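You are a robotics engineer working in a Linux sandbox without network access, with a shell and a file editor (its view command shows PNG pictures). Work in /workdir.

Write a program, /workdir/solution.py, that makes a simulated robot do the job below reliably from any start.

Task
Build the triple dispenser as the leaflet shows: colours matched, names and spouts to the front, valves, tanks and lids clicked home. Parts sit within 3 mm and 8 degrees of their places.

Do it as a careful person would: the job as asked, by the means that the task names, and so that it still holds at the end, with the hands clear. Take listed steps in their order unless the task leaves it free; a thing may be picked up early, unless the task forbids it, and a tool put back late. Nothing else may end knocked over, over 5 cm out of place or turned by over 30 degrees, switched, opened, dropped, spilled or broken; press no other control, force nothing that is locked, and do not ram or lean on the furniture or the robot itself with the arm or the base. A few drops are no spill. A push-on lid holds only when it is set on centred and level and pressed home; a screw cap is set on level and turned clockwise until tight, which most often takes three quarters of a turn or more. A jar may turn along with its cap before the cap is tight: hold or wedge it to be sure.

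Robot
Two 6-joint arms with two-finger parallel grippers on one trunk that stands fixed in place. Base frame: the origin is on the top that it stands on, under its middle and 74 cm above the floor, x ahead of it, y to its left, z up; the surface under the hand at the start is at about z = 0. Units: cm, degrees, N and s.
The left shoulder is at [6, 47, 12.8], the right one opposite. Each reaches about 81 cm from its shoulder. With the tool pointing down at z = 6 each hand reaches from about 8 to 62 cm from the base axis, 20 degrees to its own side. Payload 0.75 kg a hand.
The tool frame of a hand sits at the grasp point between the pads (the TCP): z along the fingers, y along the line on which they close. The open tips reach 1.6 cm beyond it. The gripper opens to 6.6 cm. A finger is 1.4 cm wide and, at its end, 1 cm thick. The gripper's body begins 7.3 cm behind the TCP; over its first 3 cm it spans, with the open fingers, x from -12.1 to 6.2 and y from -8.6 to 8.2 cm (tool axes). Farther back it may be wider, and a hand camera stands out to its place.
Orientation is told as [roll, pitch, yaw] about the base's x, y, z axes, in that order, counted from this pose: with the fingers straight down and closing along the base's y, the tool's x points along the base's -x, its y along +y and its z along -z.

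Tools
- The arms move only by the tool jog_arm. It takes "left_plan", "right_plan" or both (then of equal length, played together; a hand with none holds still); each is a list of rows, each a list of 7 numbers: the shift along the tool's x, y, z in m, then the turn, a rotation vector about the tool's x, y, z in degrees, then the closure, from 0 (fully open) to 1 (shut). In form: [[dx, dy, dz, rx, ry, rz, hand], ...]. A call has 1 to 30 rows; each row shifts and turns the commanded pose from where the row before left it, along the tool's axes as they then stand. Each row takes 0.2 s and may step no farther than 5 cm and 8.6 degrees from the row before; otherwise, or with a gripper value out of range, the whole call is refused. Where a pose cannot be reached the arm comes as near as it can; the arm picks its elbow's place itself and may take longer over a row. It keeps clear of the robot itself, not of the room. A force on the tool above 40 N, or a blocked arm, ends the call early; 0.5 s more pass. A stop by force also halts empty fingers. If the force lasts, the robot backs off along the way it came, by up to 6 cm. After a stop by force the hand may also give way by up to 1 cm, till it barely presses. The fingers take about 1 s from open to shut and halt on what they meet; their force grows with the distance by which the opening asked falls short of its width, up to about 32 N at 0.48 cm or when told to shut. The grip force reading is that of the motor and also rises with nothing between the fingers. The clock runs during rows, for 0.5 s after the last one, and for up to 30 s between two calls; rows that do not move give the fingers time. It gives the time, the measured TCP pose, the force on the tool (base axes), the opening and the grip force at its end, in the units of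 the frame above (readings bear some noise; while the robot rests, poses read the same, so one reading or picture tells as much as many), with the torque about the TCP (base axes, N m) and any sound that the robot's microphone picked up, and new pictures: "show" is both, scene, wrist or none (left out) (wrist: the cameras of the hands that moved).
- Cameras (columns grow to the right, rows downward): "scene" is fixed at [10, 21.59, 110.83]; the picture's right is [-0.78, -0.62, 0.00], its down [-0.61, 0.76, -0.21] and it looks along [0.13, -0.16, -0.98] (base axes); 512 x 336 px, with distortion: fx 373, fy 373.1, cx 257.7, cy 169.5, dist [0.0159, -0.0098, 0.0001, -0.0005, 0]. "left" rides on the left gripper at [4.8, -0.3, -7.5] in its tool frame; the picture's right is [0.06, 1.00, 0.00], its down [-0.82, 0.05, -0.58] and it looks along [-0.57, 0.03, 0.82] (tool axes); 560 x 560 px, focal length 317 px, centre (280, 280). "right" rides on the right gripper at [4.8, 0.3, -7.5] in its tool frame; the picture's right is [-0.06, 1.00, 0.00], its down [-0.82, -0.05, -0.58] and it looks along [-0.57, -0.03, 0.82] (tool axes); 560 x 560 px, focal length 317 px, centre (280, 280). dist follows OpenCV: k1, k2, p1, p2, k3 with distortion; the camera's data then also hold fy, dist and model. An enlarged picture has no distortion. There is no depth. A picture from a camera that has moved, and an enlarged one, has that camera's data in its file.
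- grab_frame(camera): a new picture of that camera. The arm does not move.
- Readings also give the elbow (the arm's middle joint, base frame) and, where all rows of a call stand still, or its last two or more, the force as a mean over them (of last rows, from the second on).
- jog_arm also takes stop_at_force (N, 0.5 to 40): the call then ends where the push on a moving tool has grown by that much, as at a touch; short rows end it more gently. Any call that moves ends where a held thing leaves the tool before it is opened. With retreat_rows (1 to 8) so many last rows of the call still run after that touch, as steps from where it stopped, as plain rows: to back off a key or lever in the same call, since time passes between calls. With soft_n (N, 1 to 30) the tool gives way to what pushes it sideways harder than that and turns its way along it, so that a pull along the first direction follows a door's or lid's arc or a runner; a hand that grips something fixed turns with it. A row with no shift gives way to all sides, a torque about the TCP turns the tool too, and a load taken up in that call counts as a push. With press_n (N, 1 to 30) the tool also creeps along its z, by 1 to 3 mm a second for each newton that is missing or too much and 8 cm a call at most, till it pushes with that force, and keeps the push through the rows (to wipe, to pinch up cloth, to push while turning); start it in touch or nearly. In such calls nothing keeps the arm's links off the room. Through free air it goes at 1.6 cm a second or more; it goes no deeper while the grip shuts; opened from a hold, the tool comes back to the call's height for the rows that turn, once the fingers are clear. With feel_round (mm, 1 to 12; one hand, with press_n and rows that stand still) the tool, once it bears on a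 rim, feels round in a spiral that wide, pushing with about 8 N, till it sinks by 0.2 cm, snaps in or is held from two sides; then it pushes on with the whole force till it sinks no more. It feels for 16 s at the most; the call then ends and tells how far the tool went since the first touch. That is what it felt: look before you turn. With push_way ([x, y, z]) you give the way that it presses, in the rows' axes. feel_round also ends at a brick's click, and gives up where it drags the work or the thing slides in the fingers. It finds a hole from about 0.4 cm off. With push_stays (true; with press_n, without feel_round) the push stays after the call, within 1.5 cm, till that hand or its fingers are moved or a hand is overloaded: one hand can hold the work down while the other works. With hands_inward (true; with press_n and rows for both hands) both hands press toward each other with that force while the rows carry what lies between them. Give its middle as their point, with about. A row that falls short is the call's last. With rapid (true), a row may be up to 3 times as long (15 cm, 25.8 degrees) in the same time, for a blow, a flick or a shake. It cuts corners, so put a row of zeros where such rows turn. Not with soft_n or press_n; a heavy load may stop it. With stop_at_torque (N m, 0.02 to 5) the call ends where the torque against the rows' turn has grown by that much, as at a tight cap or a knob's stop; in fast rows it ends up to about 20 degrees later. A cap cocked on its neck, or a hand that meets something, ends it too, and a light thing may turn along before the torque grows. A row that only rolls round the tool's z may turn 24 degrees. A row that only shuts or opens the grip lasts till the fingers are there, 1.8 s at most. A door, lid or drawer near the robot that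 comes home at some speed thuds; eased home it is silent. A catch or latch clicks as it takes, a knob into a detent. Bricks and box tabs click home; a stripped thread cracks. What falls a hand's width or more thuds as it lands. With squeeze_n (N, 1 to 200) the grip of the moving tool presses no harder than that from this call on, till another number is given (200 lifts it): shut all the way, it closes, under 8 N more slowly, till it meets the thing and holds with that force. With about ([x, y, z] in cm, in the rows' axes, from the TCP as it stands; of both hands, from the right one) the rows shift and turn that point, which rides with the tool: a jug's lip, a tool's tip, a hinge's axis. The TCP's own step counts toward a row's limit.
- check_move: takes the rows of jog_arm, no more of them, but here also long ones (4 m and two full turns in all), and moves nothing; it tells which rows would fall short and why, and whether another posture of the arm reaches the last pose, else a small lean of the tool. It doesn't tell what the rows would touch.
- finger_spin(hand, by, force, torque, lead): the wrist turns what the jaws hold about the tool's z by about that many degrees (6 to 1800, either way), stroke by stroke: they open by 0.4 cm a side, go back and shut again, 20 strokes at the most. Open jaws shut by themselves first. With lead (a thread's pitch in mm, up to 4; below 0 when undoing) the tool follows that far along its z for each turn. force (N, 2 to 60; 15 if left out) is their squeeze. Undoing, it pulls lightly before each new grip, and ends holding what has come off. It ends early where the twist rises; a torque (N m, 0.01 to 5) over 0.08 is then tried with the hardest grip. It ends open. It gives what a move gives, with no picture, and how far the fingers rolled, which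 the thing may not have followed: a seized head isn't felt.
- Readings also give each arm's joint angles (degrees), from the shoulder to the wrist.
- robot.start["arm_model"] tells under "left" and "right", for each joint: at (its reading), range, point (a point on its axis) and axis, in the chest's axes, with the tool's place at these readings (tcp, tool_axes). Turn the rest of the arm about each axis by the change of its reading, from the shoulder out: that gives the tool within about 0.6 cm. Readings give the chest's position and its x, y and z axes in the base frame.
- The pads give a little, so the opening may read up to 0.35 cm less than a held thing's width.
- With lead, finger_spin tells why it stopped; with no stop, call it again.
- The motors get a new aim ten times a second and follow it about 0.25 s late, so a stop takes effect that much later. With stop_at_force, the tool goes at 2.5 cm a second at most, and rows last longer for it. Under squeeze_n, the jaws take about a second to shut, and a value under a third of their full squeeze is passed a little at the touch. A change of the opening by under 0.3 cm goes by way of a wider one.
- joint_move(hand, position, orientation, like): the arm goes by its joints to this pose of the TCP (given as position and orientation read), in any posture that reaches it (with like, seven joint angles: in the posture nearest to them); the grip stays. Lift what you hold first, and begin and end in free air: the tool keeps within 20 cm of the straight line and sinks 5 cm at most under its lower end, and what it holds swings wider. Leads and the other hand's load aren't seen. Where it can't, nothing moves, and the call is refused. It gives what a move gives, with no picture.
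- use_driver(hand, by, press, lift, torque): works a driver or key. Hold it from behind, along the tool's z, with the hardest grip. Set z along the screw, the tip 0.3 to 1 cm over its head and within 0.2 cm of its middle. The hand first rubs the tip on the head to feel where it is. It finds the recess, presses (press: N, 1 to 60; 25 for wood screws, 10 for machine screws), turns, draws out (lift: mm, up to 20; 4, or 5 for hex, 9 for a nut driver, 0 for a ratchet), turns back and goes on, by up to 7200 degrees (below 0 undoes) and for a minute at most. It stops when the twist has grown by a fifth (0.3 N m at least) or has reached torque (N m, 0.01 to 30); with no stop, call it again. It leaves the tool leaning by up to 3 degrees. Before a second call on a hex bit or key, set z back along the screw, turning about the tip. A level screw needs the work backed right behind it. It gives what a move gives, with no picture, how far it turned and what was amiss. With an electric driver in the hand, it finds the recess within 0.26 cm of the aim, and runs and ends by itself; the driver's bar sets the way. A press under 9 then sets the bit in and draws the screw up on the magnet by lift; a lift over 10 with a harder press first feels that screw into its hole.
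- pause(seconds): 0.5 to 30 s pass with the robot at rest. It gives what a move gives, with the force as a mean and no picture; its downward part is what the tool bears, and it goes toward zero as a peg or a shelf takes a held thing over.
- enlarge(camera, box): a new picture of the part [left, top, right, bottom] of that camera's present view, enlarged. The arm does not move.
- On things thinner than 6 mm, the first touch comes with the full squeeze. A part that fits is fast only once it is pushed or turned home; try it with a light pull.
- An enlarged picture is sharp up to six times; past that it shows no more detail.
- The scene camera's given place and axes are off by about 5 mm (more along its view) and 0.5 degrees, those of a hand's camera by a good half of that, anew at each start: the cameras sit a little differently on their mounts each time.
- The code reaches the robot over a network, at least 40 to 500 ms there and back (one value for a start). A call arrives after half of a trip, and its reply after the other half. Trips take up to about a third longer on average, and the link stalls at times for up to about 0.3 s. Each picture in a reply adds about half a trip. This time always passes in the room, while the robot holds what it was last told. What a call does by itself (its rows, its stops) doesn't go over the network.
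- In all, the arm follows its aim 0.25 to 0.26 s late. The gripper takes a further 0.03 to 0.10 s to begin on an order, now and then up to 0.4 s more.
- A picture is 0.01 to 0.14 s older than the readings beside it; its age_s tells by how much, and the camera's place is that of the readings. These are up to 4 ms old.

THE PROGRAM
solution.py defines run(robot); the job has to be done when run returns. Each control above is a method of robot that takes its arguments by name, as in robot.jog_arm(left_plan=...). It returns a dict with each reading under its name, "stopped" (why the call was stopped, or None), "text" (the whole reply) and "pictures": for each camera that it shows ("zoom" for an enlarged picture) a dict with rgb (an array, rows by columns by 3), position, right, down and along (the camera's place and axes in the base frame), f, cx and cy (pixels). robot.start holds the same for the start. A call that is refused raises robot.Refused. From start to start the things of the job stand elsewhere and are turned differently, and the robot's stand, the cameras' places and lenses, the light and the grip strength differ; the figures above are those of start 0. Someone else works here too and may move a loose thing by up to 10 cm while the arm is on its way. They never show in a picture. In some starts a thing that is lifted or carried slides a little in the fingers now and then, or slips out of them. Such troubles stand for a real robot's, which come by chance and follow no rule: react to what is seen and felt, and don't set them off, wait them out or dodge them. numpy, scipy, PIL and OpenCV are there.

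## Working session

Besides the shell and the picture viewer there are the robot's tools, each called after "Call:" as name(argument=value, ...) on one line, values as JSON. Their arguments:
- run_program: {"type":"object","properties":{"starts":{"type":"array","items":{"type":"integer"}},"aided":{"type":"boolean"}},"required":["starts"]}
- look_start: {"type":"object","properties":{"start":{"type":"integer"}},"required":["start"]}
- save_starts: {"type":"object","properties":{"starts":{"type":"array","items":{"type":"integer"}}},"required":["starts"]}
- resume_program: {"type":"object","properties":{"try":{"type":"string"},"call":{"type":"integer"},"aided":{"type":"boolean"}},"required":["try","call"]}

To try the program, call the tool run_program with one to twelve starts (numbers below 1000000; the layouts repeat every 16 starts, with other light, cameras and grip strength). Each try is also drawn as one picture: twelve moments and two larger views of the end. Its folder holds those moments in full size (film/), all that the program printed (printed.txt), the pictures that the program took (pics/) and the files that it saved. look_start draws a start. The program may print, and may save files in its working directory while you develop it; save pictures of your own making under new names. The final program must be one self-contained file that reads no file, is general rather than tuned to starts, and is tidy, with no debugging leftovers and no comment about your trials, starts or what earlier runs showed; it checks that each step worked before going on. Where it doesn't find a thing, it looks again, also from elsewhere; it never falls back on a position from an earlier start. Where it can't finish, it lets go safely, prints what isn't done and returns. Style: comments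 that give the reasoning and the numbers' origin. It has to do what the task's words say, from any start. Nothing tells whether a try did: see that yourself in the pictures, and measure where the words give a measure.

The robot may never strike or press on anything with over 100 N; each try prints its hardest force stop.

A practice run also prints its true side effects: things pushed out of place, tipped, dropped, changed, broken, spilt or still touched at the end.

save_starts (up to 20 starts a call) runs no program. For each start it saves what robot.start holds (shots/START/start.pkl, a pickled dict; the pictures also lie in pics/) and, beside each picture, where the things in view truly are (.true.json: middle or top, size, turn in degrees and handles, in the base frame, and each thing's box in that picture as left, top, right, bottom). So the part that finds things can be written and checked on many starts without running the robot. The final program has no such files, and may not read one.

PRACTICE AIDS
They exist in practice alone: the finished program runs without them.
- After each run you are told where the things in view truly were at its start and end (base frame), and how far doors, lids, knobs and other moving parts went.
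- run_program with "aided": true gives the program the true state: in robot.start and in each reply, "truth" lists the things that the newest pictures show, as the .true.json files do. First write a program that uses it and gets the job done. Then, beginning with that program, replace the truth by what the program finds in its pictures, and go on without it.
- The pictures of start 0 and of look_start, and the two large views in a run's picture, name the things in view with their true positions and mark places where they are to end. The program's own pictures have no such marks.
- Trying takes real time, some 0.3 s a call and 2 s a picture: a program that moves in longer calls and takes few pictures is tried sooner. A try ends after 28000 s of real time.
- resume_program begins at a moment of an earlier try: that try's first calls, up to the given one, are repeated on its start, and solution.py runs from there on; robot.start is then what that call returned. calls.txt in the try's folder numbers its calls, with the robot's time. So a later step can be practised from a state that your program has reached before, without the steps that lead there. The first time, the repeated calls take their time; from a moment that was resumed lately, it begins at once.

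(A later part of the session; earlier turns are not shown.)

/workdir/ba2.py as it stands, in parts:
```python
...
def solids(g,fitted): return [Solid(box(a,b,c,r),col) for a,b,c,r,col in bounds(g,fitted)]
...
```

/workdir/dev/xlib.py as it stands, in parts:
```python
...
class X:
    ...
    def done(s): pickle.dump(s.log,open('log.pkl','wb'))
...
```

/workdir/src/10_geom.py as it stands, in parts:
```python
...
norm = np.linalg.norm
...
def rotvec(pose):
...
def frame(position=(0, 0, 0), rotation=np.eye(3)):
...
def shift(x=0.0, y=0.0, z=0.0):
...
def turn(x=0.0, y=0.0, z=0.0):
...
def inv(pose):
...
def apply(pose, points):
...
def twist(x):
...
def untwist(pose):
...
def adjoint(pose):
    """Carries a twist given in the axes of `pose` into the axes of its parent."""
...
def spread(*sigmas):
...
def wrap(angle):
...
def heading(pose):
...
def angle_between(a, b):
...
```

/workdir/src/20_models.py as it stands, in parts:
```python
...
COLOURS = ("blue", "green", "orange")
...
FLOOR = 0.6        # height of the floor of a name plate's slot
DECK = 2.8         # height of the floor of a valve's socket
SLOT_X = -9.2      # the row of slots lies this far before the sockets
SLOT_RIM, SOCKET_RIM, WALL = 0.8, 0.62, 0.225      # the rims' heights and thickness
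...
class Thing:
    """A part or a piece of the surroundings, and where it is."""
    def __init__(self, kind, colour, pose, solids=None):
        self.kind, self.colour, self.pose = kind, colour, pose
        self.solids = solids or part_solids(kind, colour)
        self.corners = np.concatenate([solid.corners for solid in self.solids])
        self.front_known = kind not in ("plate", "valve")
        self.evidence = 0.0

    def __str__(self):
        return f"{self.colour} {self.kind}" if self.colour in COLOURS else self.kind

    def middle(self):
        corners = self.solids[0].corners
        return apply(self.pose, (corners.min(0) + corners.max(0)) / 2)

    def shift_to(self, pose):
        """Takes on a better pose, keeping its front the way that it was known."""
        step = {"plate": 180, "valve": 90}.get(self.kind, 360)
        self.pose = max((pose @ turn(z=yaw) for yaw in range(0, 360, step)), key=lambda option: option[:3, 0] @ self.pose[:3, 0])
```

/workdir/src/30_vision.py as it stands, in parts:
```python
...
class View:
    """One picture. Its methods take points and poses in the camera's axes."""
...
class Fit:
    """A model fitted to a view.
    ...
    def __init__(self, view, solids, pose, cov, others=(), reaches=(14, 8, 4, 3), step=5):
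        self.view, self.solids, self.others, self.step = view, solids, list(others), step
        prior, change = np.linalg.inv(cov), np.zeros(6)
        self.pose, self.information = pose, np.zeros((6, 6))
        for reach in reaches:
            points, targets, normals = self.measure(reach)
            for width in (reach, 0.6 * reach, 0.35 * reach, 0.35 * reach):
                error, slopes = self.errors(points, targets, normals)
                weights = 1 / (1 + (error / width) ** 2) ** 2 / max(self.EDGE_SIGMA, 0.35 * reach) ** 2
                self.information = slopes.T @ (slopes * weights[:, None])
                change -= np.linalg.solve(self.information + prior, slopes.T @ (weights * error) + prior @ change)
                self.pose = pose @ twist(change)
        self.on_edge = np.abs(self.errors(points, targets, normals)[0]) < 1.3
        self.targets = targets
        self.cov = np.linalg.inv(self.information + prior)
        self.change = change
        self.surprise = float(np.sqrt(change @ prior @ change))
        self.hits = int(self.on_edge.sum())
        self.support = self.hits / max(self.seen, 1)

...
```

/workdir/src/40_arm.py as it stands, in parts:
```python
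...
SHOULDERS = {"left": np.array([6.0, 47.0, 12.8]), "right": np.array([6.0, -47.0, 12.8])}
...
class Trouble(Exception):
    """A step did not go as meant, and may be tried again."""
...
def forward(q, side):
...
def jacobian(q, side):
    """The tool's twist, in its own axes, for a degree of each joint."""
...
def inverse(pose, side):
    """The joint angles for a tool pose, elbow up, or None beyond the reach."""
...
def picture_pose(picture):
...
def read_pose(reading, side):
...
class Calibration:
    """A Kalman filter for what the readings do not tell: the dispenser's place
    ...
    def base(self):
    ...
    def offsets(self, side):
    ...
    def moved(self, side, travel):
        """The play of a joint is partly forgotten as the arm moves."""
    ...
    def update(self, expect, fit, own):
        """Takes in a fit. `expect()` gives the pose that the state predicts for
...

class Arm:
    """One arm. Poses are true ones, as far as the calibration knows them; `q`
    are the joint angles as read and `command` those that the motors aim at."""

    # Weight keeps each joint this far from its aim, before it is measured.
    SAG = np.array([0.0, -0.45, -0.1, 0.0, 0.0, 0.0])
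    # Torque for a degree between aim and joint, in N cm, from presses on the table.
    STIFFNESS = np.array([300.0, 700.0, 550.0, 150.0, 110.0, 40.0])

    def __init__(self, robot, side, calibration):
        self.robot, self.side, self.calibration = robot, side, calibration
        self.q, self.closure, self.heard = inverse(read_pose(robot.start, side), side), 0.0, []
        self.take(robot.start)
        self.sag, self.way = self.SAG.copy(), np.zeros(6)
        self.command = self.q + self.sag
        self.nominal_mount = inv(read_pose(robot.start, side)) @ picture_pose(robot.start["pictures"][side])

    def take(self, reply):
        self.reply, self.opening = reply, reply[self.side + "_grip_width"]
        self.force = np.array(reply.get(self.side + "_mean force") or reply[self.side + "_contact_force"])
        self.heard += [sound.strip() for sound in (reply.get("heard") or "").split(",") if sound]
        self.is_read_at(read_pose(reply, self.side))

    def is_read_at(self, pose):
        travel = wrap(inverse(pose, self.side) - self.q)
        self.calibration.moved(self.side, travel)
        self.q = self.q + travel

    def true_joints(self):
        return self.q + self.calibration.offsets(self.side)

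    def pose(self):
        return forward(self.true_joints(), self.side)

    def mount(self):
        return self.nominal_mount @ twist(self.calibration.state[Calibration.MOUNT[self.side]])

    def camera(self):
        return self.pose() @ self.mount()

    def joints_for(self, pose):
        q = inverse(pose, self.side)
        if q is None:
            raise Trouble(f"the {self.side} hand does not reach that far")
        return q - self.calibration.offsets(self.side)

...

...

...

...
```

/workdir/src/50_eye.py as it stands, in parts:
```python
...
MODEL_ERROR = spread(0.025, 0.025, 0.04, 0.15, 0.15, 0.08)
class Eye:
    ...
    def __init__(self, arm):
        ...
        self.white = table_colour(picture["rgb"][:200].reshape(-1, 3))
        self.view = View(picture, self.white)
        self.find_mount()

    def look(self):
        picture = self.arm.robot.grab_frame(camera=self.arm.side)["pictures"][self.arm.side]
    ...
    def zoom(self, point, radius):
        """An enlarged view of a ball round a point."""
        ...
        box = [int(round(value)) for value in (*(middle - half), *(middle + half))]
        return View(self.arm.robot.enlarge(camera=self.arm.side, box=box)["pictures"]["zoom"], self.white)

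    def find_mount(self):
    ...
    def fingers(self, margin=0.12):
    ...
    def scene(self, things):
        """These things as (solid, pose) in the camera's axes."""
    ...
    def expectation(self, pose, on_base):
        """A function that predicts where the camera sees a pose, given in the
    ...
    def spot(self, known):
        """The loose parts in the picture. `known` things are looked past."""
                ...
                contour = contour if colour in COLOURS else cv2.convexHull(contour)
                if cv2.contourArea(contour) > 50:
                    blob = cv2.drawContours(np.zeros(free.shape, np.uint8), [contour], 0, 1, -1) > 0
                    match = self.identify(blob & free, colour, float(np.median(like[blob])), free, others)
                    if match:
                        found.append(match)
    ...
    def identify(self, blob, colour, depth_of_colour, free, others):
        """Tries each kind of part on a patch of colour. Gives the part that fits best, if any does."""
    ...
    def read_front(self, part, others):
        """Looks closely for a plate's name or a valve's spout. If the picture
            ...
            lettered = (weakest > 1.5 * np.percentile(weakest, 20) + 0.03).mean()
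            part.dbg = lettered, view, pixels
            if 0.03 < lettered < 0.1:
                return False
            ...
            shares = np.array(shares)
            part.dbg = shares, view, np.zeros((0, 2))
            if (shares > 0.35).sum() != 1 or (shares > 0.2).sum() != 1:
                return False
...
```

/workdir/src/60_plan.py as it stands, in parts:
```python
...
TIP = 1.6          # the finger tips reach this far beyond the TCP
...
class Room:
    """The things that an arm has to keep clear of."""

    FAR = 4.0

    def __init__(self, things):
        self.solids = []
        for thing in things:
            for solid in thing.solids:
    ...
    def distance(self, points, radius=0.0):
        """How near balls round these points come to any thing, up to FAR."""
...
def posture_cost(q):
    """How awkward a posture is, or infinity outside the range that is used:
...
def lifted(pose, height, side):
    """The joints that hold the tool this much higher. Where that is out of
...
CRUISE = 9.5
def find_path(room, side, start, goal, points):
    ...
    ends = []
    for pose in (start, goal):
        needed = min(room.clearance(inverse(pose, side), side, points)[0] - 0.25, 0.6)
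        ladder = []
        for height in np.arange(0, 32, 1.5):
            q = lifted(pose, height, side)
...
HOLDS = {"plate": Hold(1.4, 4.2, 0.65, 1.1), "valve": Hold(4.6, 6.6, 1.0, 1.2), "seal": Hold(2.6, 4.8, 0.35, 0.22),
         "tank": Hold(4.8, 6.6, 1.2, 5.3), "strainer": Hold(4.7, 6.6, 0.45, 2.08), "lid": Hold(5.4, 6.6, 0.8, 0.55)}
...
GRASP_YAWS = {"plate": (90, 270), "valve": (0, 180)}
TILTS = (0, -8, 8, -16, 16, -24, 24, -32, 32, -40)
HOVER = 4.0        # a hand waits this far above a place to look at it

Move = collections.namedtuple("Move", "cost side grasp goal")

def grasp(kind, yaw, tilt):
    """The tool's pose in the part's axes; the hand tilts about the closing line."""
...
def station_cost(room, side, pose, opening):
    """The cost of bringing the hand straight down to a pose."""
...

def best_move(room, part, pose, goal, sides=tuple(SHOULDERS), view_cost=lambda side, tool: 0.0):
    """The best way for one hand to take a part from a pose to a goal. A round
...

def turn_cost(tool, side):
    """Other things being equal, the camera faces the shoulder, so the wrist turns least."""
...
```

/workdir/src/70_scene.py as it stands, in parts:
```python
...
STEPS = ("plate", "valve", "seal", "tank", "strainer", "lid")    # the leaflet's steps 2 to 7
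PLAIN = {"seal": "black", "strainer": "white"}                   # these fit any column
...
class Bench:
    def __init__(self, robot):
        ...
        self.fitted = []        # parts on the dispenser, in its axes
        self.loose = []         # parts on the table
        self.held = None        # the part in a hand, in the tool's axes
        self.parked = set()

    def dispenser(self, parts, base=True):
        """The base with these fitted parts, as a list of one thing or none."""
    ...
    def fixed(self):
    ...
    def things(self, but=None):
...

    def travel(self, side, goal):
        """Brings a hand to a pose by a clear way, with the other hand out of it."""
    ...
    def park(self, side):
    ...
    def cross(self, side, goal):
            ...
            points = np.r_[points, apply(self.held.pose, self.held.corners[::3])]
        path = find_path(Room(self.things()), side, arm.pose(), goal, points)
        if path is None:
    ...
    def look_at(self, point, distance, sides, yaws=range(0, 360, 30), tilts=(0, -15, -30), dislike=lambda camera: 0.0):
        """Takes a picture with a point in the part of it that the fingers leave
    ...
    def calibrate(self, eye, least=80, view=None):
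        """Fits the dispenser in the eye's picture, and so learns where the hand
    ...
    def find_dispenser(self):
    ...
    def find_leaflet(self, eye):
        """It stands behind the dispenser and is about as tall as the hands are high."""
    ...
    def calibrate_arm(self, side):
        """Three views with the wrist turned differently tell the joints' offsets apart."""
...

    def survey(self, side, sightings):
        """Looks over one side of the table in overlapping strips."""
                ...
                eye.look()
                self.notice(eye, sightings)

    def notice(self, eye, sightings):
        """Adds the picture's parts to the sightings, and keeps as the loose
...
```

View /workdir/v/a.png

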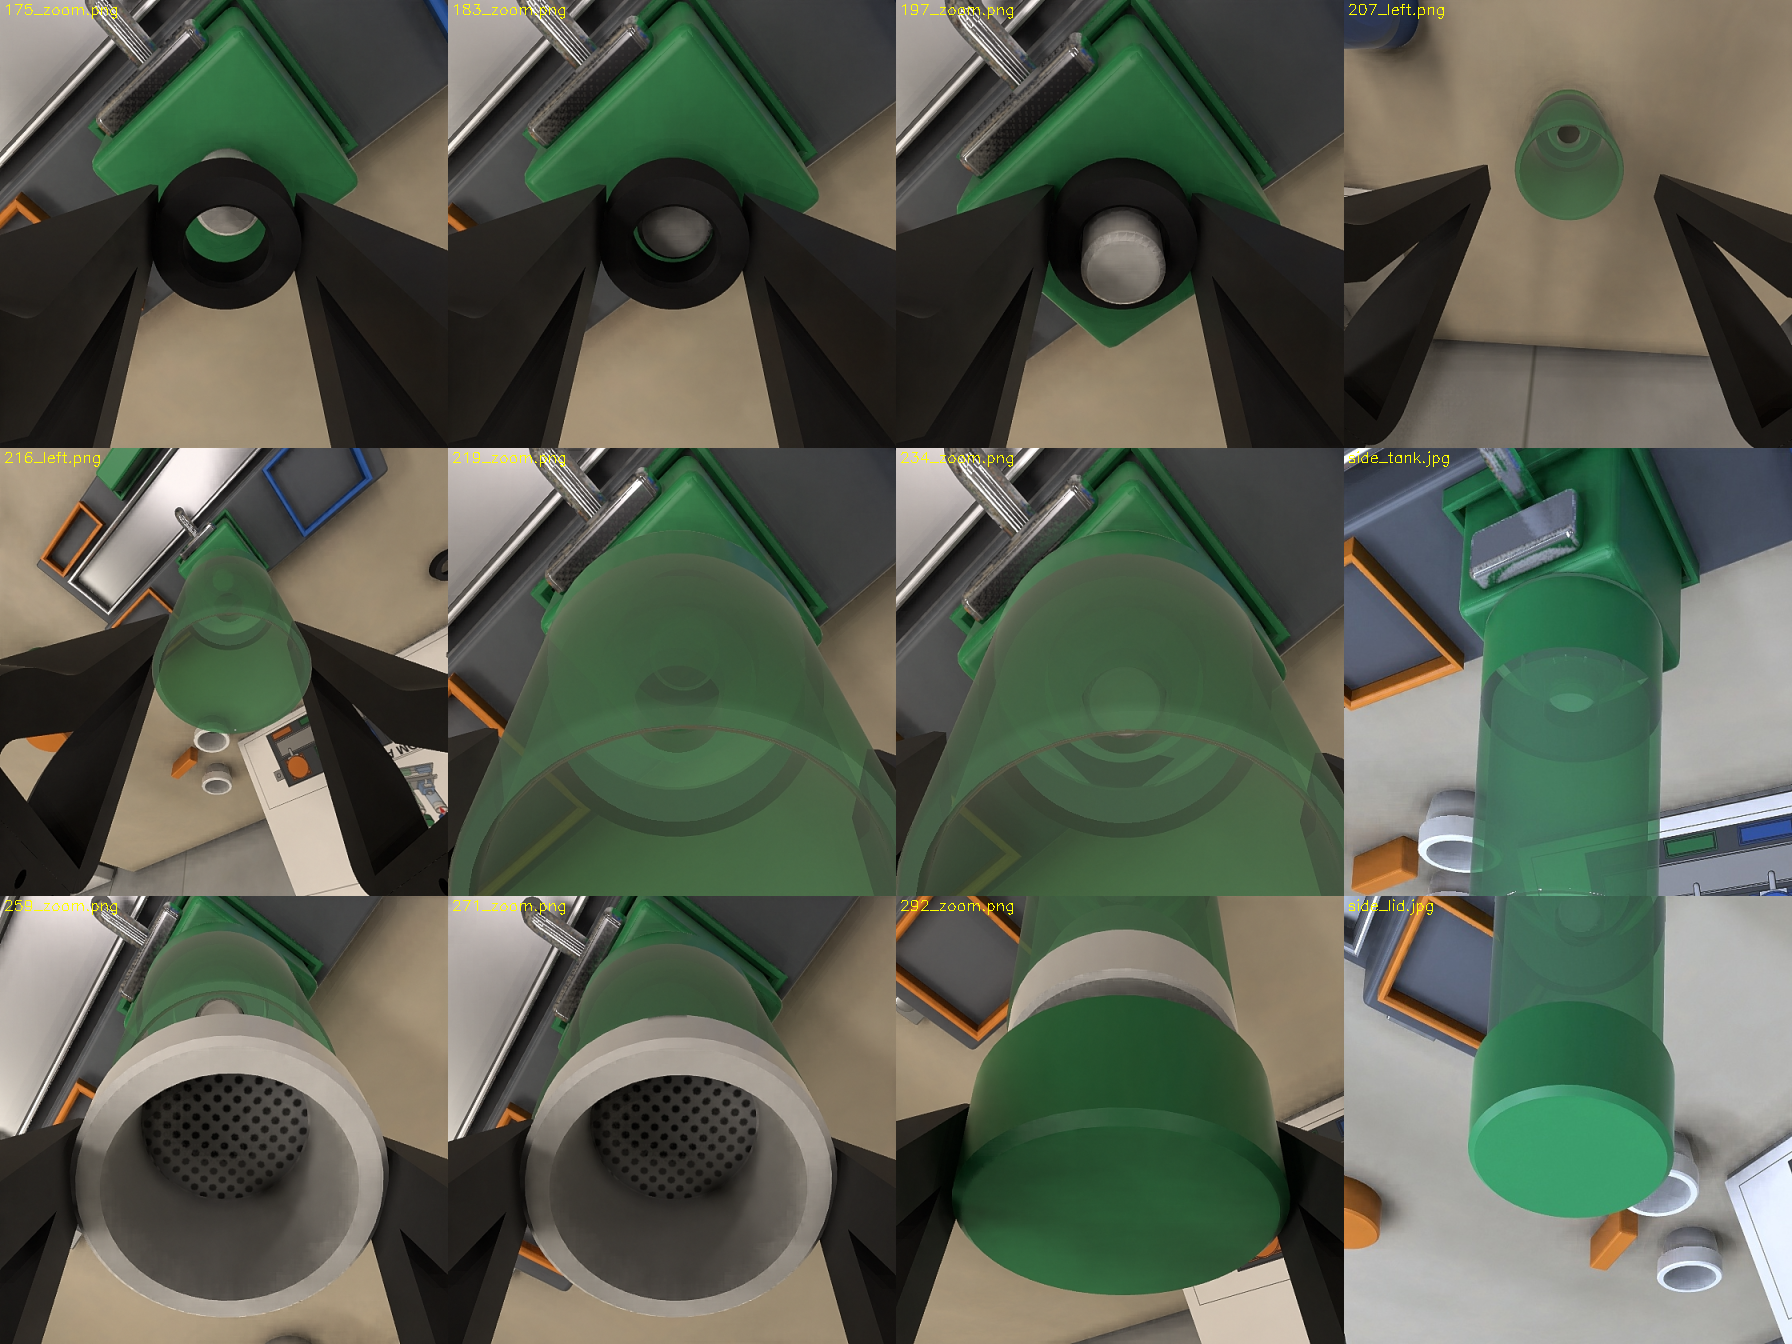

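```bash
cd /workdir
python3 - <<'E'
s=open('src/40_arm.py').read()
a=s.index("class Arm:")
s=s[:a]+'''class Arm:
    """One arm. Poses are true ones, as far as the calibration knows them; `q`
    are the joint angles as read and `command` those that the motors aim at."""

    # Weight keeps each joint this far from its aim, before it is measured.
    SAG = np.array([0.0, -0.45, -0.1, 0.0, 0.0, 0.0])
    # Torque for a degree between aim and joint, in N cm, as presses on the table show it.
    STIFFNESS = np.array([300.0, 700.0, 550.0, 150.0, 110.0, 40.0])
    # In a steady descent the force reading wavers by about 1 N; a rise of this much is a touch.
    TOUCH = 2.5

    def __init__(self, robot, side, calibration):
        self.robot, self.side, self.calibration = robot, side, calibration
        self.q, self.closure = inverse(read_pose(robot.start, side), side), 0.0
        self.clicks = 0        # catches heard to take, less those heard to let go
        self.take(robot.start)
        self.sag, self.way, self.drag = self.SAG.copy(), np.zeros(6), [self.force]
        self.command = self.q + self.sag
        self.nominal_mount = inv(read_pose(robot.start, side)) @ picture_pose(robot.start["pictures"][side])

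    def take(self, reply):
        self.opening = reply[self.side + "_grip_width"]
        self.force = (reply.get(self.side + "_mean force") or reply[self.side + "_contact_force"])[2]
        heard = reply.get("heard") or ""
        self.clicks += heard.count("snap") - heard.count("pop")
        self.is_read_at(read_pose(reply, self.side))

    def is_read_at(self, pose):
        travel = wrap(inverse(pose, self.side) - self.q)
        self.calibration.moved(self.side, travel)
        self.q = self.q + travel

    def true_joints(self):
        return self.q + self.calibration.offsets(self.side)

    def pose(self):
        return forward(self.true_joints(), self.side)

    def mount(self):
        return self.nominal_mount @ twist(self.calibration.state[Calibration.MOUNT[self.side]])

    def camera(self):
        return self.pose() @ self.mount()

    def joints_for(self, pose):
        q = inverse(pose, self.side)
        if q is None:
            raise Trouble(f"the {self.side} hand does not reach that far")
        return q - self.calibration.offsets(self.side)

    def levers(self, point):
        """How a degree of each joint shifts this point of the tool and turns the tool, in the robot's axes."""
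        axes = self.pose()[:3, :3]
        return adjoint(frame(-axes @ point, axes)) @ jacobian(self.true_joints(), self.side)

    def band(self, q):
        """How far friction keeps each joint behind its aim; the shoulder's grows with its load."""
        reach = norm((forward(q, self.side)[:3, 3] - SHOULDERS[self.side])[:2])
        return np.array([0.06, 0.35 + 0.0165 * reach, 0.48, 0.14, 0.26, 0.17])

    def steps(self, postures):
        """The rows from each of these postures to the next."""
        poses = [forward(q, self.side) for q in postures]
        changes = [untwist(inv(a) @ b) for a, b in zip(poses, poses[1:])]
        return [[*(change[:3] / 100).tolist(), *change[3:].tolist(), self.closure] for change in changes]

    def rows(self, commands):
        """Rows that lead the aim through these joint angles, evenly in each
        joint, and at most nine tenths of the longest allowed."""
        rows = []
        for command in commands:
            count = int(np.abs(command - self.command).max() / 10) + 1
            while True:
                more = self.steps(np.linspace(self.command, command, count + 1))
                size = max(max(norm(row[:3]) / 0.045, norm(row[3:6]) / 7.7) for row in more)
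                if size <= 1:
                    break
                count = max(count + 1, int(count * size))
            rows, self.command = rows + more, command
        return rows

    def still(self, count):
        return [[0, 0, 0, 0, 0, 0, self.closure]] * count

    def send(self, rows):
        """Plays rows. If they are cut short, the robot aims at where it stands."""
        for first in range(0, len(rows), 30):
            reply = self.robot.jog_arm(**{self.side + "_plan": rows[first:first + 30]})
            self.take(reply)
            if reply["stopped"]:
                self.command, self.sag, self.way = self.q.copy(), self.SAG.copy(), np.zeros(6)
                raise Trouble(f"the {self.side} arm was stopped: {reply['stopped']}")

    def may_go(self, pose):
        """Whether the robot's guard against meeting itself lets the hand come down to a pose."""
        postures = np.linspace(self.command, self.joints_for(shift(z=4) @ pose), 5)
        rows = self.steps([*postures, self.joints_for(pose)])
        return "robot's body" not in self.robot.check_move(**{self.side + "_plan": rows})["text"]

    def follow(self, waypoints):
        """Moves through joint waypoints, leading each joint by its friction."""
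        commands, last, start = [], self.q, self.q
        for q in waypoints:
            self.way = np.where(np.abs(q - last) > 0.03, np.sign(q - last), self.way)
            commands.append(q + self.sag + self.way * self.band(q))
            last = q
        self.send(self.rows(commands) + self.still(2))
        # A joint that has moved lies at the edge of its band, which shows its sag.
        # The waist bears no weight, so what it is off by is mostly chance.
        shows = np.abs(self.q - start) > 0.12
        self.sag += shows * (last - self.q) * (0.3, 0.8, 0.8, 0.6, 0.6, 0.6)
        self.drag = [self.force]

    def line(self, goal):
        """Moves the tool straight to a pose, at about 12 cm a second."""
        start = self.pose()
        change = untwist(inv(start) @ goal)
        count = int(max(norm(change[:3]) / 2.5, norm(change[3:]) / 4)) + 1
        self.follow([self.joints_for(start @ twist(change * k / count)) for k in range(1, count + 1)])

    def nudge(self, step):
        """Adds a little to the aim. Joints that go on the way they went keep
        their friction, so this is far more exact than a fresh aim would be."""
        self.way = np.where(np.abs(step) > 0.03, np.sign(step), self.way)
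        self.send(self.rows([self.command + step]) + self.still(2))

    def error(self, goal, point):
        """The shift of a point of the tool, and the turn, that are missing to a pose."""
        pose = self.pose()
        return np.r_[apply(goal, point) - apply(pose, point), rotvec(goal @ inv(pose))]

    def lower(self, goal, point, height, stride, gain):
        """Lowers a point of the tool stride by stride to this height over its
        goal, each time making up `gain` of what it is off sideways. Gives
        False if it comes to bear on something, or a catch takes, before that."""
        weights = 1 / np.array([0.02, 0.02, 0.04, 0.4, 0.4, 0.3])
        clicks = self.clicks
        for _ in range(40):
            error = self.error(goal, point)
            above = -error[2] - height
            if above < 0.08:
                return True
            wish = gain * error * (1, 1, 0, 0.7, 0.7, 0.7)
            wish[2] = -min(stride, above / 2 if gain > 0.5 and norm(error[:2]) > stride / 3 else above)
            # The waist sticks and then jumps, so it is only told where it belongs; the wrist does the fine work.
            waist = self.joints_for(goal)[0] + self.sag[0] - self.command[0] if gain > 0.5 else 0.0
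            rest = np.linalg.lstsq(self.levers(point)[:, 1:] * weights[:, None], wish * weights, rcond=None)[0]
            self.nudge(np.r_[waist, rest])
            push = self.force - np.median(self.drag[-5:])
            sunk = self.error(goal, point)[2] - error[2]
            if self.clicks > clicks or (push > self.TOUCH and sunk < -0.6 * wish[2]):
                return False
            if push < self.TOUCH / 2:
                self.drag.append(self.force)
        return False

    def press(self, point, clicks):
        """Pushes straight down at a point of the tool, ever harder, until this
        many clicks are counted. The push is given as joint torques: an aim below
        the work would wind up the soft wrist and lever the column over."""
        per_newton, total = -np.degrees(self.levers(point)[2]) / self.STIFFNESS, 0.0
        for more in (2, 3, 3, 4, 4, 4):
            if self.clicks < clicks:
                self.nudge(more * per_newton)
                total += more
        if total:
            self.nudge(-total * per_newton)
        return self.clicks >= clicks

    def grip(self, opening):
        self.closure = float(np.clip(1 - opening / 6.6, 0, 1))
        self.send(self.still(3))
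'''
open('src/40_arm.py','w').write(s)

s=open('src/20_models.py').read()
a=s.index("        self.front_known = kind")
s=s[:a]+'''        self.front_known = kind not in ("plate", "valve")
        self.evidence = 0.0                       # how surely it was seen
        self.failures = collections.Counter()     # of each (hand, tilt) that it was taken with
        self.relays = 0

    def __str__(self):
        return f"{self.colour} {self.kind}" if self.colour in COLOURS else self.kind

    def middle(self):
        corners = self.solids[0].corners
        return apply(self.pose, (corners.min(0) + corners.max(0)) / 2)

    def shift_to(self, pose):
        """Takes on a better pose, upright and with its front the way that it was known."""
        step = {"plate": 180, "valve": 90}.get(self.kind)
        change = (heading(pose) - heading(self.pose) + step / 2) % step - step / 2 if step else 0
        self.pose = shift(*pose[:3, 3]) @ turn(z=heading(self.pose) + change)
'''
open('src/20_models.py','w').write(s)

s=open('src/30_vision.py').read()
s=s.replace('''        self.view, self.solids, self.others, self.step = view, solids, list(others), step
        prior, change = np.linalg.inv(cov), np.zeros(6)
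        self.pose, self.information = pose, np.zeros((6, 6))
        for reach in reaches:
''','''        self.view, self.solids, self.others, self.step = view, solids, list(others), step
        prior, change = np.linalg.inv(cov), np.zeros(6)
        self.pose, self.information = pose, np.zeros((6, 6))
        # An enlarged picture also enlarges what the model has wrong.
        scale = float(np.clip(view.f / 450, 1, 2))
        sigma = self.EDGE_SIGMA * scale
        for reach in np.round(np.multiply(reaches, scale)):
''')
s=s.replace("max(self.EDGE_SIGMA, 0.35 * reach)","max(sigma, 0.35 * reach)").replace("[0]) < 1.3\n","[0]) < sigma\n")
open('src/30_vision.py','w').write(s)

s=open('src/50_eye.py').read()
s=s.replace("                if cv2.contourArea(contour) > 50:\n                    blob = cv2.drawContours(np.zeros(free.shape, np.uint8), [contour], 0, 1, -1) > 0\n                    match = self.identify(blob & free, colour, float(np.median(like[blob])), free, others)\n",
"                if cv2.contourArea(contour) > 50:\n                    blob = (cv2.drawContours(np.zeros(free.shape, np.uint8), [contour], 0, 1, -1) > 0) & free\n                    match = blob.sum() > 50 and self.identify(blob, colour, float(np.median(like[blob])), free, others)\n")
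s=s.replace("            part.dbg = lettered, view, pixels\n","").replace("            part.dbg = shares, view, np.zeros((0, 2))\n","")
open('src/50_eye.py','w').write(s)

s=open('src/60_plan.py').read()
s=s.replace('''    """The things that an arm has to keep clear of."""

    FAR = 4.0

    def __init__(self, things):
        self.solids = []
''','''    """The things that an arm has to keep clear of. `guard` gives the added cost
    of a hand's pose for coming close to the robot itself."""

    FAR = 4.0

    def __init__(self, things, guard):
        self.solids, self.guard = [], guard
''')
s=s.replace('''    for pose in (start, goal):
        needed''','''    for pose in (start, goal):
        if inverse(pose, side) is None:
            return None
        needed''')
s=s.replace("TILTS = (0, -8, 8, -16, 16, -24, 24, -32, 32, -40)","TILTS = (0, -8, 8, -16, 16, -24, 24, -32, 32, -40, 40)")
s=s.replace('"cost side grasp goal")','"cost side tilt grasp goal")\nNO_MOVE = Move(np.inf, None, None, None, None)')
a=s.index("def best_move"); b=s.index("def turn_cost")
s=s[:a]+'''def best_move(room, part, pose, goal, sides=tuple(SHOULDERS)):
    """The best way for one hand to take a part from a pose to a goal. A round
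    part may be taken, and set down, with the hand turned any way."""
    opening, best = HOLDS[part.kind].opening, NO_MOVE
    groups = [[yaw] for yaw in GRASP_YAWS[part.kind]] if part.kind in GRASP_YAWS else [range(0, 360, 15)]
    for tilt, side, yaws in itertools.product(TILTS, sides, groups):
        cost = abs(tilt) / 12 + 1.5 * part.failures[side, tilt]
        if cost < best.cost:
            options = [grasp(part.kind, yaw, tilt) for yaw in yaws]
            setting, set_down = best_station(room, side, goal, options, opening, best.cost - cost)
            taking, taken = best_station(room, side, pose, options, opening, best.cost - cost - setting)
            if cost + setting + taking < best.cost:
                best = Move(cost + setting + taking, side, tilt, taken, goal @ set_down @ inv(taken))
    return best


def best_station(room, side, pose, grasps, opening, limit):
    """The least cost under `limit` of holding a part at a pose, and which of these grasps has it."""
    best = np.inf, None
    for option in sorted(grasps, key=lambda option: turn_cost(pose @ option, side)):
        cost = turn_cost(pose @ option, side)
        if cost < min(limit, best[0]):
            cost += station_cost(room, side, pose @ option, opening)
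        if cost < min(limit, best[0]):
            cost += room.guard(side, pose @ option)
        if cost < min(limit, best[0]):
            best = cost, option
    return best


'''+s[b:]+'''

# Setting a part down on the way, and taking it anew, is worth this much awkwardness.
RELAY = 4.0


def best_relay(room, later, part, goal):
    """The move to a free place on the table from which a part best goes on to its
    goal, with the cost of both moves. `later` is the room as it will be by then."""
    first, second = best_move(room, part, part.pose, part.pose).side, best_move(later, part, goal, goal).side
    if not (first and second):
        return NO_MOVE

    def bother(place):
        """A rough guess: arms work best 28 to 50 cm from their shoulders, and with room round the part."""
        reaches = [norm(place - SHOULDERS[side][:2]) for side in (first, second)]
        gap = later.distance(np.array([[*place, 0.5], [*place, 5]]), 4.0)
        return sum(max(0, reach - 50, 56 - 2 * reach) / 4 for reach in reaches) + 0.6 * (Room.FAR - gap) + 99 * (gap < 0.8)

    places, best = [], NO_MOVE
    for place in sorted(map(np.array, itertools.product(np.arange(13, 49, 1.5), np.arange(-27, 45, 1.5))), key=bother):
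        if len(places) >= (5 if best.side else 15) or bother(place) > 50:
            break
        if all(norm(place - other) > 3.5 for other in places):
            places.append(place)
            x, y = place - SHOULDERS[second][:2]
            for yaw in range(0, 360, 90 if part.kind in GRASP_YAWS else 360):
                pose = shift(*place) @ turn(z=np.degrees(np.arctan2(y, x)) + yaw)
                onward = best_move(later, part, pose, goal, [second]).cost + RELAY
                move = best_move(room, part, part.pose, pose, [first]) if onward < best.cost else NO_MOVE
                if move.cost + onward < best.cost:
                    best = move._replace(cost=move.cost + onward)
    return best
'''
open('src/60_plan.py','w').write(s)

s=open('src/70_scene.py').read()
s=s.replace("Room(self.things())","self.room()")
s=s.replace('''        self.loose = []         # parts on the table
''','''        self.sightings = []     # all that ever looked like a part on the table
        self.loose = []         # those of them that are believed, the surest first
''')
s=s.replace("        self.parked = set()\n","        self.parked = set()\n        self.guarded = {}\n")
s=s.replace('''    def travel(self, side, goal):''','''    def room(self, but=None, more=()):
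        return Room(self.things(but) + list(more), self.guard)

    def guard(self, side, pose):
        """Within 21 cm of an arm's foot the robot is asked whether the hand may go
        there, and best with 0.7 cm to spare, since the aim runs ahead of the hand."""
        towards = (SHOULDERS[side] - pose[:3, 3]) * (1, 1, 0)
        if norm(towards) > 21:
            return 0.0
        key = side, np.round(pose, 1).tobytes()
        if key not in self.guarded:
            self.guarded[key] = next((cost for spare, cost in ((0.7, 0.0), (0, 3.0))
                                      if self.arms[side].may_go(shift(*spare * towards / norm(towards)) @ pose)), np.inf)
        return self.guarded[key]

    def travel(self, side, goal):''')
s=s.replace("def survey(self, side, sightings):","def survey(self, side):").replace("self.notice(eye, sightings)","self.notice(eye)")
a=s.index("    def notice(")
s=s[:a]+'''    def notice(self, eye):
        """Adds the parts in the eye's picture to the sightings."""
        for seen in eye.spot(self.fixed()):
            part = next((part for part in self.sightings
                         if str(part) == str(seen) and norm(part.middle() - seen.middle()) < 2), None)
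            if part is None:
                self.sightings.append(seen)
                part = seen
            else:
                if seen.evidence > min(part.evidence, 25):
                    part.shift_to(seen.pose)
                part.evidence = max(part.evidence, seen.evidence + 0.3 * min(part.evidence, seen.evidence))
            if not part.front_known and seen.evidence > 15:
                eye.read_front(part, self.things(but=part))
        self.believe()

    def believe(self):
        """Keeps the surest sighting in each place. Stray patches of colour reach an
        evidence of about 14, so faint ones count only for parts that are still missing."""
        self.loose = []
        for part in sorted(self.sightings, key=lambda part: -part.evidence):
            wanted = (3 if part.kind in PLAIN else 1) - sum(str(other) == str(part) for other in self.fitted)
            missing = wanted > sum(str(other) == str(part) for other in self.loose)
            apart = all(norm((part.middle() - other.middle())[:2]) > 2.5 for other in self.loose)
            if apart and (missing or (wanted and part.evidence > 20)):
                self.loose.append(part)

    def forget(self, part):
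        """Drops a part from the table, with all else that was seen in its place."""
        self.sightings = [other for other in self.sightings
                          if other is not part and (other in self.loose or norm((other.middle() - part.middle())[:2]) > 2.5)]
        self.believe()
'''
open('src/70_scene.py','w').write(s)
E
cat > src/80_job.py <<'E'


# ---------------------------------------------------------------------------
# The hands' work: taking a part, setting it down, and fitting it.
# ---------------------------------------------------------------------------

# Where each kind of part ends: its x and z in the dispenser's axes, the height
# over that at which it meets the rim or the stub that guides it, whether it
# clicks home, and whether that fit is close enough to need an enlarged picture.
Seat = collections.namedtuple("Seat", "x z entry clicks fine")
SEATS = {"plate": Seat(SLOT_X, FLOOR, SLOT_RIM, False, True), "valve": Seat(0, DECK, SOCKET_RIM, True, True),
         "seal": Seat(0, DECK + 3.6, 1.6, False, True), "tank": Seat(0, DECK + 3.6, 0.75, True, False),
         "strainer": Seat(0, DECK + 9.8, 1.8, False, False), "lid": Seat(0, DECK + 10.8, 2.0, True, False)}
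APPROACH = 2.3     # the careful descent begins this far above the entry
# The parts have about 0.2 cm of play and chamfer. After two misses, the aim goes round the place by this much.
DETOURS = ((0, 0), (0, 0), (0.14, 0), (-0.14, 0), (0, 0.14), (0, -0.14))


def pinch(kind):
    """The place between the pads where a part is held, in the tool's axes."""
    return shift(z=TIP - HOLDS[kind].depth)


class Hands(Bench):
    def __init__(self, robot):
        super().__init__(robot)
        self.clicked = collections.Counter()      # catches that hold, in each column

    def seat(self, kind, column):
        return shift(SEATS[kind].x, self.columns[column], SEATS[kind].z)

    def measure(self, eye, part, doubt):
        """Fits a loose part again in the eye's picture. As it stands on the table, this also tells the hand's height."""
        part.pose[2, 3] = 0
        expect, own = eye.expectation(part.pose, False), spread(doubt, doubt, 0.05, 0.3, 0.3, 8 * doubt)
        fit = eye.fit(part.solids, expect, own, eye.scene(self.things(but=part)) + eye.fingers())
        if fit.support < 0.55 or fit.hits < 15:
            self.forget(part)
            raise Trouble(f"the {part} is not where it was")
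        self.calibration.update(expect, fit, own + MODEL_ERROR * 4)
        part.shift_to(eye.arm.camera() @ fit.pose)

    def pick(self, part, move):
        side, hold = move.side, HOLDS[part.kind]
        arm, eye = self.arms[side], self.eyes[side]
        arm.closure = 1 - hold.opening / 6.6
        high = lifted(part.pose @ move.grasp, max(CRUISE + 0.5 - hold.height, HOVER + 2), side)
        self.travel(side, shift(z=HOVER) @ part.pose @ move.grasp if high is None else forward(high, side))
        # Someone may have moved the part, or put another beside it.
        eye.look()
        self.notice(eye)
        self.measure(eye, part, 0.7)
        if station_cost(self.room(but=part), side, part.pose @ move.grasp, hold.opening) == np.inf:
            raise Trouble(f"there is no room for the hand at the {part}")
        arm.line(shift(z=HOVER) @ part.pose @ move.grasp)
        eye.look()
        self.measure(eye, part, 0.25)
        goal, point = part.pose @ move.grasp, pinch(part.kind)[:3, 3]
        if arm.lower(goal, point, 0.9, 1.1, 0.7):
            arm.lower(goal, point, 0, 0.5, 0.5)
        if arm.error(goal, point)[2] < -0.45:
            raise Trouble(f"the fingers met something over the {part}")
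        arm.grip(0)
        if abs(arm.opening - hold.width) > 0.5:
            raise Trouble(f"the fingers did not close on the {part}")
        self.forget(part)
        # The pads centre and align the part; along them it stays as it stood.
        miss = untwist(inv(arm.pose() @ pinch(part.kind)) @ goal @ pinch(part.kind)) * (1, 0, 1, 0, 1, 0)
        part.pose = pinch(part.kind) @ twist(miss) @ inv(move.grasp @ pinch(part.kind))
        self.held, part.cov = part, np.zeros((6, 6))
        arm.line(shift(z=HOVER) @ arm.pose())
        eye.look()
        self.measure_held(eye, doubt=4)

    def measure_held(self, eye, view=None, doubt=1):
        """Fits the part in the hand, starting from where it last was. If it is
        not there, it has slid along the pads or pivoted on them, and is sought."""
        part, view, mount = self.held, view or eye.view, eye.arm.mount()
        others = eye.scene(self.things()) + eye.fingers()
        carry = adjoint(inv(part.pose) @ pinch(part.kind))

        def attempt(slip, doubt):
            cov = part.cov + carry @ spread(*np.multiply((0.04, 0.012, 0.035, 0.13, 0.4, 0.17), doubt)) @ carry.T
            pose = pinch(part.kind) @ twist(slip) @ inv(pinch(part.kind)) @ part.pose
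            return Fit(view, part.solids, inv(mount) @ pose, cov, others, reaches=(12, 8, 5, 3, 3))

        fit = attempt(np.zeros(6), doubt)
        if fit.support < 0.6:
            slips = itertools.product((-0.6, 0, 0.6), (0,), (0, 0.6), (0,), (-14, -7, 0, 7, 14), (0,))
            sought = max((attempt(np.array(slip), 6) for slip in slips), key=lambda fit: fit.hits * fit.support)
            fit = sought if sought.support > fit.support + 0.15 else fit
        if fit.support > 0.4:
            part.pose, part.cov = mount @ fit.pose, fit.cov

    def sight(self, eye, enlarged=False):
        """Measures the dispenser and the held part in one picture, so that the camera's own errors cancel."""
        view = eye.zoom(apply(eye.arm.pose(), self.held.pose[:3, 3]), 4.2) if enlarged else eye.look()
        self.calibrate(eye, 40, view)
        self.measure_held(eye, view)

    def let_go(self, side):
        arm = self.arms[side]
        arm.grip(HOLDS[self.held.kind].opening)
        self.held = None
        arm.line(forward(lifted(arm.pose(), HOVER, side), side))

    def set_down(self, side, place):
        """Stands the held part on the table."""
        arm, part = self.arms[side], self.held
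        self.travel(side, shift(z=APPROACH) @ place @ inv(part.pose))
        self.eyes[side].look()
        self.measure_held(self.eyes[side])
        goal, foot = place @ inv(part.pose), part.pose[:3, 3]
        if arm.lower(goal, foot, 0.5, 0.6, 0.6):
            arm.lower(goal, foot, -0.7, 0.3, 0.3)
        if arm.error(goal, foot)[2] < -0.7:
            raise Trouble(f"something stands where the {part} was to be set down")
        standing = arm.pose() @ part.pose
        part.pose = shift(*standing[:2, 3]) @ turn(z=heading(standing))
        self.sightings.append(part)
        self.believe()
        self.let_go(side)

    def insert(self, side, column, place):
        """Brings the held part to its place, given in the dispenser's axes."""
        arm, eye, part = self.arms[side], self.eyes[side], self.held
        seat = SEATS[part.kind]

        def goal(detour=(0, 0)):
            tool = self.calibration.base() @ place @ inv(part.pose)
            return shift(*apply(turn(z=heading(tool)), (*detour, 0))) @ tool

        def lower(detour, *arguments):
            return arm.lower(goal(detour), part.pose[:3, 3], *arguments)

        self.travel(side, shift(z=seat.entry + APPROACH) @ goal())
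        before = arm.clicks - self.clicked[column]
        due = before + self.catches(column) + 1
        try:
            for attempt, detour in enumerate(DETOURS):
                self.sight(eye)
                if posture_cost(inverse(goal(), side)) == np.inf:
                    raise Trouble(f"the {part} has turned too far in the fingers")
                if lower(detour, seat.entry + 0.9, 0.45, 0.7):
                    self.sight(eye, seat.fine)
                    # Once the part is guided, steering would only lean on the column.
                    stages = (seat.entry + 0.15, 0.27, 0.6), (seat.entry - 0.25, 0.25, 0.3), (0.2, 0.35, 0)
                    if all(lower(detour, *stage) for stage in stages):
                        lower(detour, -0.5 if seat.clicks else 0.05, 0.16, 0)
                height = -arm.error(goal(), part.pose[:3, 3])[2]
                # A part that misses stands 0.45 cm high or more. One that is down but silent is left to the last press.
                if height < 0.4 and (not seat.clicks or arm.press(part.pose[:3, 3], due) or (attempt and height < 0.25)):
                    part.pose, part.column = place, column
                    self.fitted.append(part)
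                    self.let_go(side)
                    return
                arm.line(shift(z=seat.entry + APPROACH + 1.3 - height) @ arm.pose())
                arm.line(shift(z=seat.entry + APPROACH) @ goal())
            raise Trouble(f"the {part} does not go in")
        finally:
            self.clicked[column] = arm.clicks - before

    def catches(self, column):
        """How many of the parts fitted in a column should have clicked."""
        return sum(part.column == column and SEATS[part.kind].clicks for part in self.fitted)

    def press_lid(self, lid):
        """Presses on a lid with the shut fingers, which takes every catch below it home."""
        pose = self.calibration.base() @ lid.pose
        room = Room(self.surroundings + self.dispenser([part for part in self.fitted if part.column != lid.column]), self.guard)
        move = best_move(room, lid, pose, pose)
        if not move.side:
            raise Trouble(f"no hand reaches the {lid}")
        arm, eye, tip = self.arms[move.side], self.eyes[move.side], np.array([0, 0, TIP])

        def goal():
            top = apply(self.calibration.base() @ lid.pose, (0, 0, 2.4))
            return frame(top, (pose @ move.grasp)[:3, :3]) @ shift(z=-TIP)

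        self.travel(move.side, shift(z=APPROACH + 1) @ goal())
        eye.look()
        self.calibrate(eye, 40)
        arm.grip(0)
        before = arm.clicks - self.clicked[lid.column]
        if arm.lower(goal(), tip, 0.8, 0.6, 0.7):
            arm.lower(goal(), tip, -0.8, 0.2, 0)
        arm.press(tip, arm.clicks + self.clicks_owed())
        arm.line(shift(z=HOVER) @ arm.pose())
        arm.grip(6.6)
        self.clicked[lid.column] = arm.clicks - before

    def clicks_owed(self):
        return sum(map(self.catches, self.columns)) - sum(arm.clicks for arm in self.arms.values())
E
cat > src/90_build.py <<'E'


# ---------------------------------------------------------------------------
# The job.
# ---------------------------------------------------------------------------

class Job(Hands):
    def look_round(self):
        self.find_leaflet(self.find_dispenser())
        for side in SHOULDERS:
            self.calibrate_arm(side)
            self.survey(side)

    def open_columns(self, kind):
        return [column for column in self.columns
                if not any(part.kind == kind and part.column == column for part in self.fitted)]

    def candidates(self, kind, column):
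        """The loose parts that may go to this place."""
        parts = [part for part in self.loose if part.kind == kind and part.colour == PLAIN.get(kind, column)]
        return parts[:len(self.open_columns(kind)) if kind in PLAIN else 1]

    def search(self, kind):
        """Looks for missing parts: round where one was last, and then over the whole table."""
        def found():
            columns = self.open_columns(kind)
            parts = {part for column in columns for part in self.candidates(kind, column)}
            return sum(part.evidence > 15 for part in parts) >= len(columns)

        for yaws in ((-30, 0, 30), (150, 180, 210), (60, 90, 120), (240, 270, 300)):
            if not found() and self.last_place is not None:
                eye = self.look_at(self.last_place, 30, SHOULDERS, yaws)
                if eye:
                    self.notice(eye)
        for side in sorted(SHOULDERS, key=lambda side: side in self.parked):
            if not found():
                self.survey(side)

    def find_front(self, part):
        """A plate's name shows only from the side, a valve's spout also from above."""
        tried = []

        def dislike(camera):
            way = camera[:3, 3] - part.middle()
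            way /= norm(way)
            shallow = 20 * max(0, 0.55 - abs(way @ part.pose[:3, 0])) if part.kind == "plate" else 0
            return shallow + 5 * any(angle_between(way, other) < 20 for other in tried)

        while not part.front_known:
            eye = len(tried) < 4 and self.look_at(part.middle(), 21, SHOULDERS, tilts=(0, -20, 20, -35, 35), dislike=dislike)
            if not eye:
                raise Trouble(f"the front of the {part} is not to be seen")
            tried.append(eye.arm.camera()[:3, 3] - part.middle())
            self.notice(eye)
            if not part.front_known:
                self.measure(eye, part, 0.7)
                eye.read_front(part, self.things(but=part))

    def choose(self, kind):
        """The part and column to do next, with the direct move and a rough cost of going by the table instead."""
        columns, options = self.open_columns(kind), {}
        for column in columns:
            goal = self.calibration.base() @ self.seat(kind, column)
            for part in self.candidates(kind, column):
                self.find_front(part)
                room = self.room(but=part)
                move = best_move(room, part, part.pose, goal)
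                relay = np.inf
                if move.cost > RELAY and (part.relays < 2 or not move.side):
                    relay = RELAY + sum(best_move(room, part, pose, pose).cost for pose in (part.pose, goal)) / 2
                options[part, column] = min(move.cost, relay + 1, 99), move, relay
        if not options:
            raise Trouble(f"no {kind} is to be seen")
        parts = list(dict.fromkeys(part for part, _ in options))
        pairs = min(([pair for pair in zip(parts, order) if pair in options] for order in itertools.permutations(columns)),
                    key=lambda pairs: sum(options[pair][0] - 1000 for pair in pairs))
        # Keeping to one hand saves parking it.
        pair = min(pairs, key=lambda pair: options[pair][0] + 3 * (options[pair][1].side in self.parked))
        return *pair, *options[pair][1:]

    def carry(self, part, move, column=None):
        """Makes a move: into a column, or else to a place on the table."""
        self.last_place, origin = part.middle(), part.pose
        place = inv(self.calibration.base()) @ move.goal
        try:
            self.pick(part, move)
            if column:
                self.insert(move.side, column, self.seat(part.kind, column) @ turn(z=heading(place)))
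            else:
                part.relays += 1
                self.set_down(move.side, move.goal)
        except Trouble:
            part.failures[move.side, move.tilt] += part in self.loose or part is self.held
            self.recover(move.side, origin)
            raise

    def recover(self, side, origin):
        """Frees a hand after a trouble: a part that it still holds goes back to where it stood."""
        arm = self.arms[side]
        if self.held:
            arm.send(arm.still(3))
            if abs(arm.opening - HOLDS[self.held.kind].width) < 0.6:
                return self.set_down(side, origin)
            self.last_place, self.held = arm.pose()[:3, 3] * (1, 1, 0), None
        arm.grip(6.6)
        if arm.pose()[2, 3] < CRUISE:
            arm.line(forward(lifted(arm.pose(), HOVER + 2, side), side))

    def advance(self, kind):
        """Makes one move towards having all three parts of a kind in place."""
        self.search(kind)
        part, column, move, relay_cost = self.choose(kind)
        if relay_cost < move.cost:
            room = self.room(but=part)
            relay = best_relay(room, room, part, self.calibration.base() @ self.seat(kind, column))
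            if relay.cost < move.cost:
                return self.carry(part, relay)
        if not move.side:
            raise Trouble(f"no hand can bring the {part} to its place")
        self.carry(part, move, column)

    def clear_the_way(self):
        """Strainers and lids close to the base are harder to reach once the tanks stand; those are moved first."""
        towers = self.dispenser([Thing(kind, column, self.seat(kind, column))
                                 for kind in ("tank", "lid") for column in self.columns], base=False)
        for part in [part for part in self.loose if part.kind in ("strainer", "lid")]:
            room, later = self.room(but=part), self.room(but=part, more=towers)
            if best_move(later, part, part.pose, part.pose).cost > best_move(room, part, part.pose, part.pose).cost + RELAY:
                column = part.colour if part.kind == "lid" else min(self.columns, key=lambda column: abs(self.columns[column]))
                # The goal is taken a little high, clear of the towers, which only stand for what is to come.
                goal = self.calibration.base() @ shift(z=3) @ self.seat("lid", column)
                move = best_relay(room, later, part, goal)
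                if move.side:
                    self.carry(part, move)

    def persist(self, action, done, tries):
        """Repeats an action until it is done, or has met with so many troubles."""
        while not done():
            try:
                action()
            except Trouble as trouble:
                tries -= 1
                if not tries or self.held:
                    raise
                print(f"Trying again: {trouble}.")

    def build(self):
        self.last_place = None
        self.look_round()
        for kind in STEPS:
            if kind == "tank":
                try:
                    self.clear_the_way()
                except Trouble as trouble:
                    print(f"Going on: {trouble}.")
            self.persist(lambda: self.advance(kind), lambda: not self.open_columns(kind), 8)
        for _ in range(3):
            for lid in sorted(self.fitted[-3:], key=lambda lid: self.clicked[lid.column]):
                if self.clicks_owed() > 0:
                    self.press_lid(lid)

    def finish(self):
        """Lets go, takes both hands away and tells what is not done."""
        for side in set(SHOULDERS) - self.parked:
            try:
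                self.park(side)
            except Trouble as trouble:
                print(f"The {side} hand stays where it is: {trouble}.")
        undone = [f"{column} {kind}" for kind in STEPS for column in self.open_columns(kind)]
        if self.clicks_owed() > 0:
            undone.append(f"{self.clicks_owed()} of the catches")
        print("Not done: " + ", ".join(undone) + "." if undone or not self.columns else "The dispenser is built.")
E
cat > src/99_run.py <<'E'


def run(robot):
    job = Job(robot)
    try:
        job.build()
    except (Trouble, robot.Refused) as trouble:
        print(f"Giving up: {trouble}.")
    job.finish()
E
python3 - <<'E'
s=open('/workdir/src/50_eye.py').read()
s=s.replace("        self.view = View(picture, self.white)\n\n    def zoom","        self.view = View(picture, self.white)\n        return self.view\n\n    def zoom")
s=s.replace('''        return View(self.arm.robot.enlarge(camera=self.arm.side, box=box)["pictures"]["zoom"], self.white)
''','''        picture = self.arm.robot.enlarge(camera=self.arm.side, box=box)["pictures"]["zoom"]
        self.arm.is_read_at(picture_pose(picture) @ inv(self.arm.nominal_mount))
        return View(picture, self.white)
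''')
open('/workdir/src/50_eye.py','w').write(s)
E
cat runs/014_start5/pics/174_left.json; echo; cat runs/014_start5/pics/175_zoom.json
```

```text
{"position": [32.39, 12.71, 18.38], "right": [0.6015, 0.7983, -0.0299], "down": [0.6572, -0.4732, 0.5866], "along": [0.4541, -0.3725, -0.8093], "f": 317.0, "cx": 280.0, "cy": 280.0, "age_s": 0.041}
{"position": [32.39, 12.72, 18.35], "right": [0.6014, 0.7984, -0.0297], "down": [0.6574, -0.4734, 0.5862], "along": [0.4539, -0.3721, -0.8096], "f": 675.0, "cx": 266.2, "cy": 381.1, "age_s": 0.05}
```

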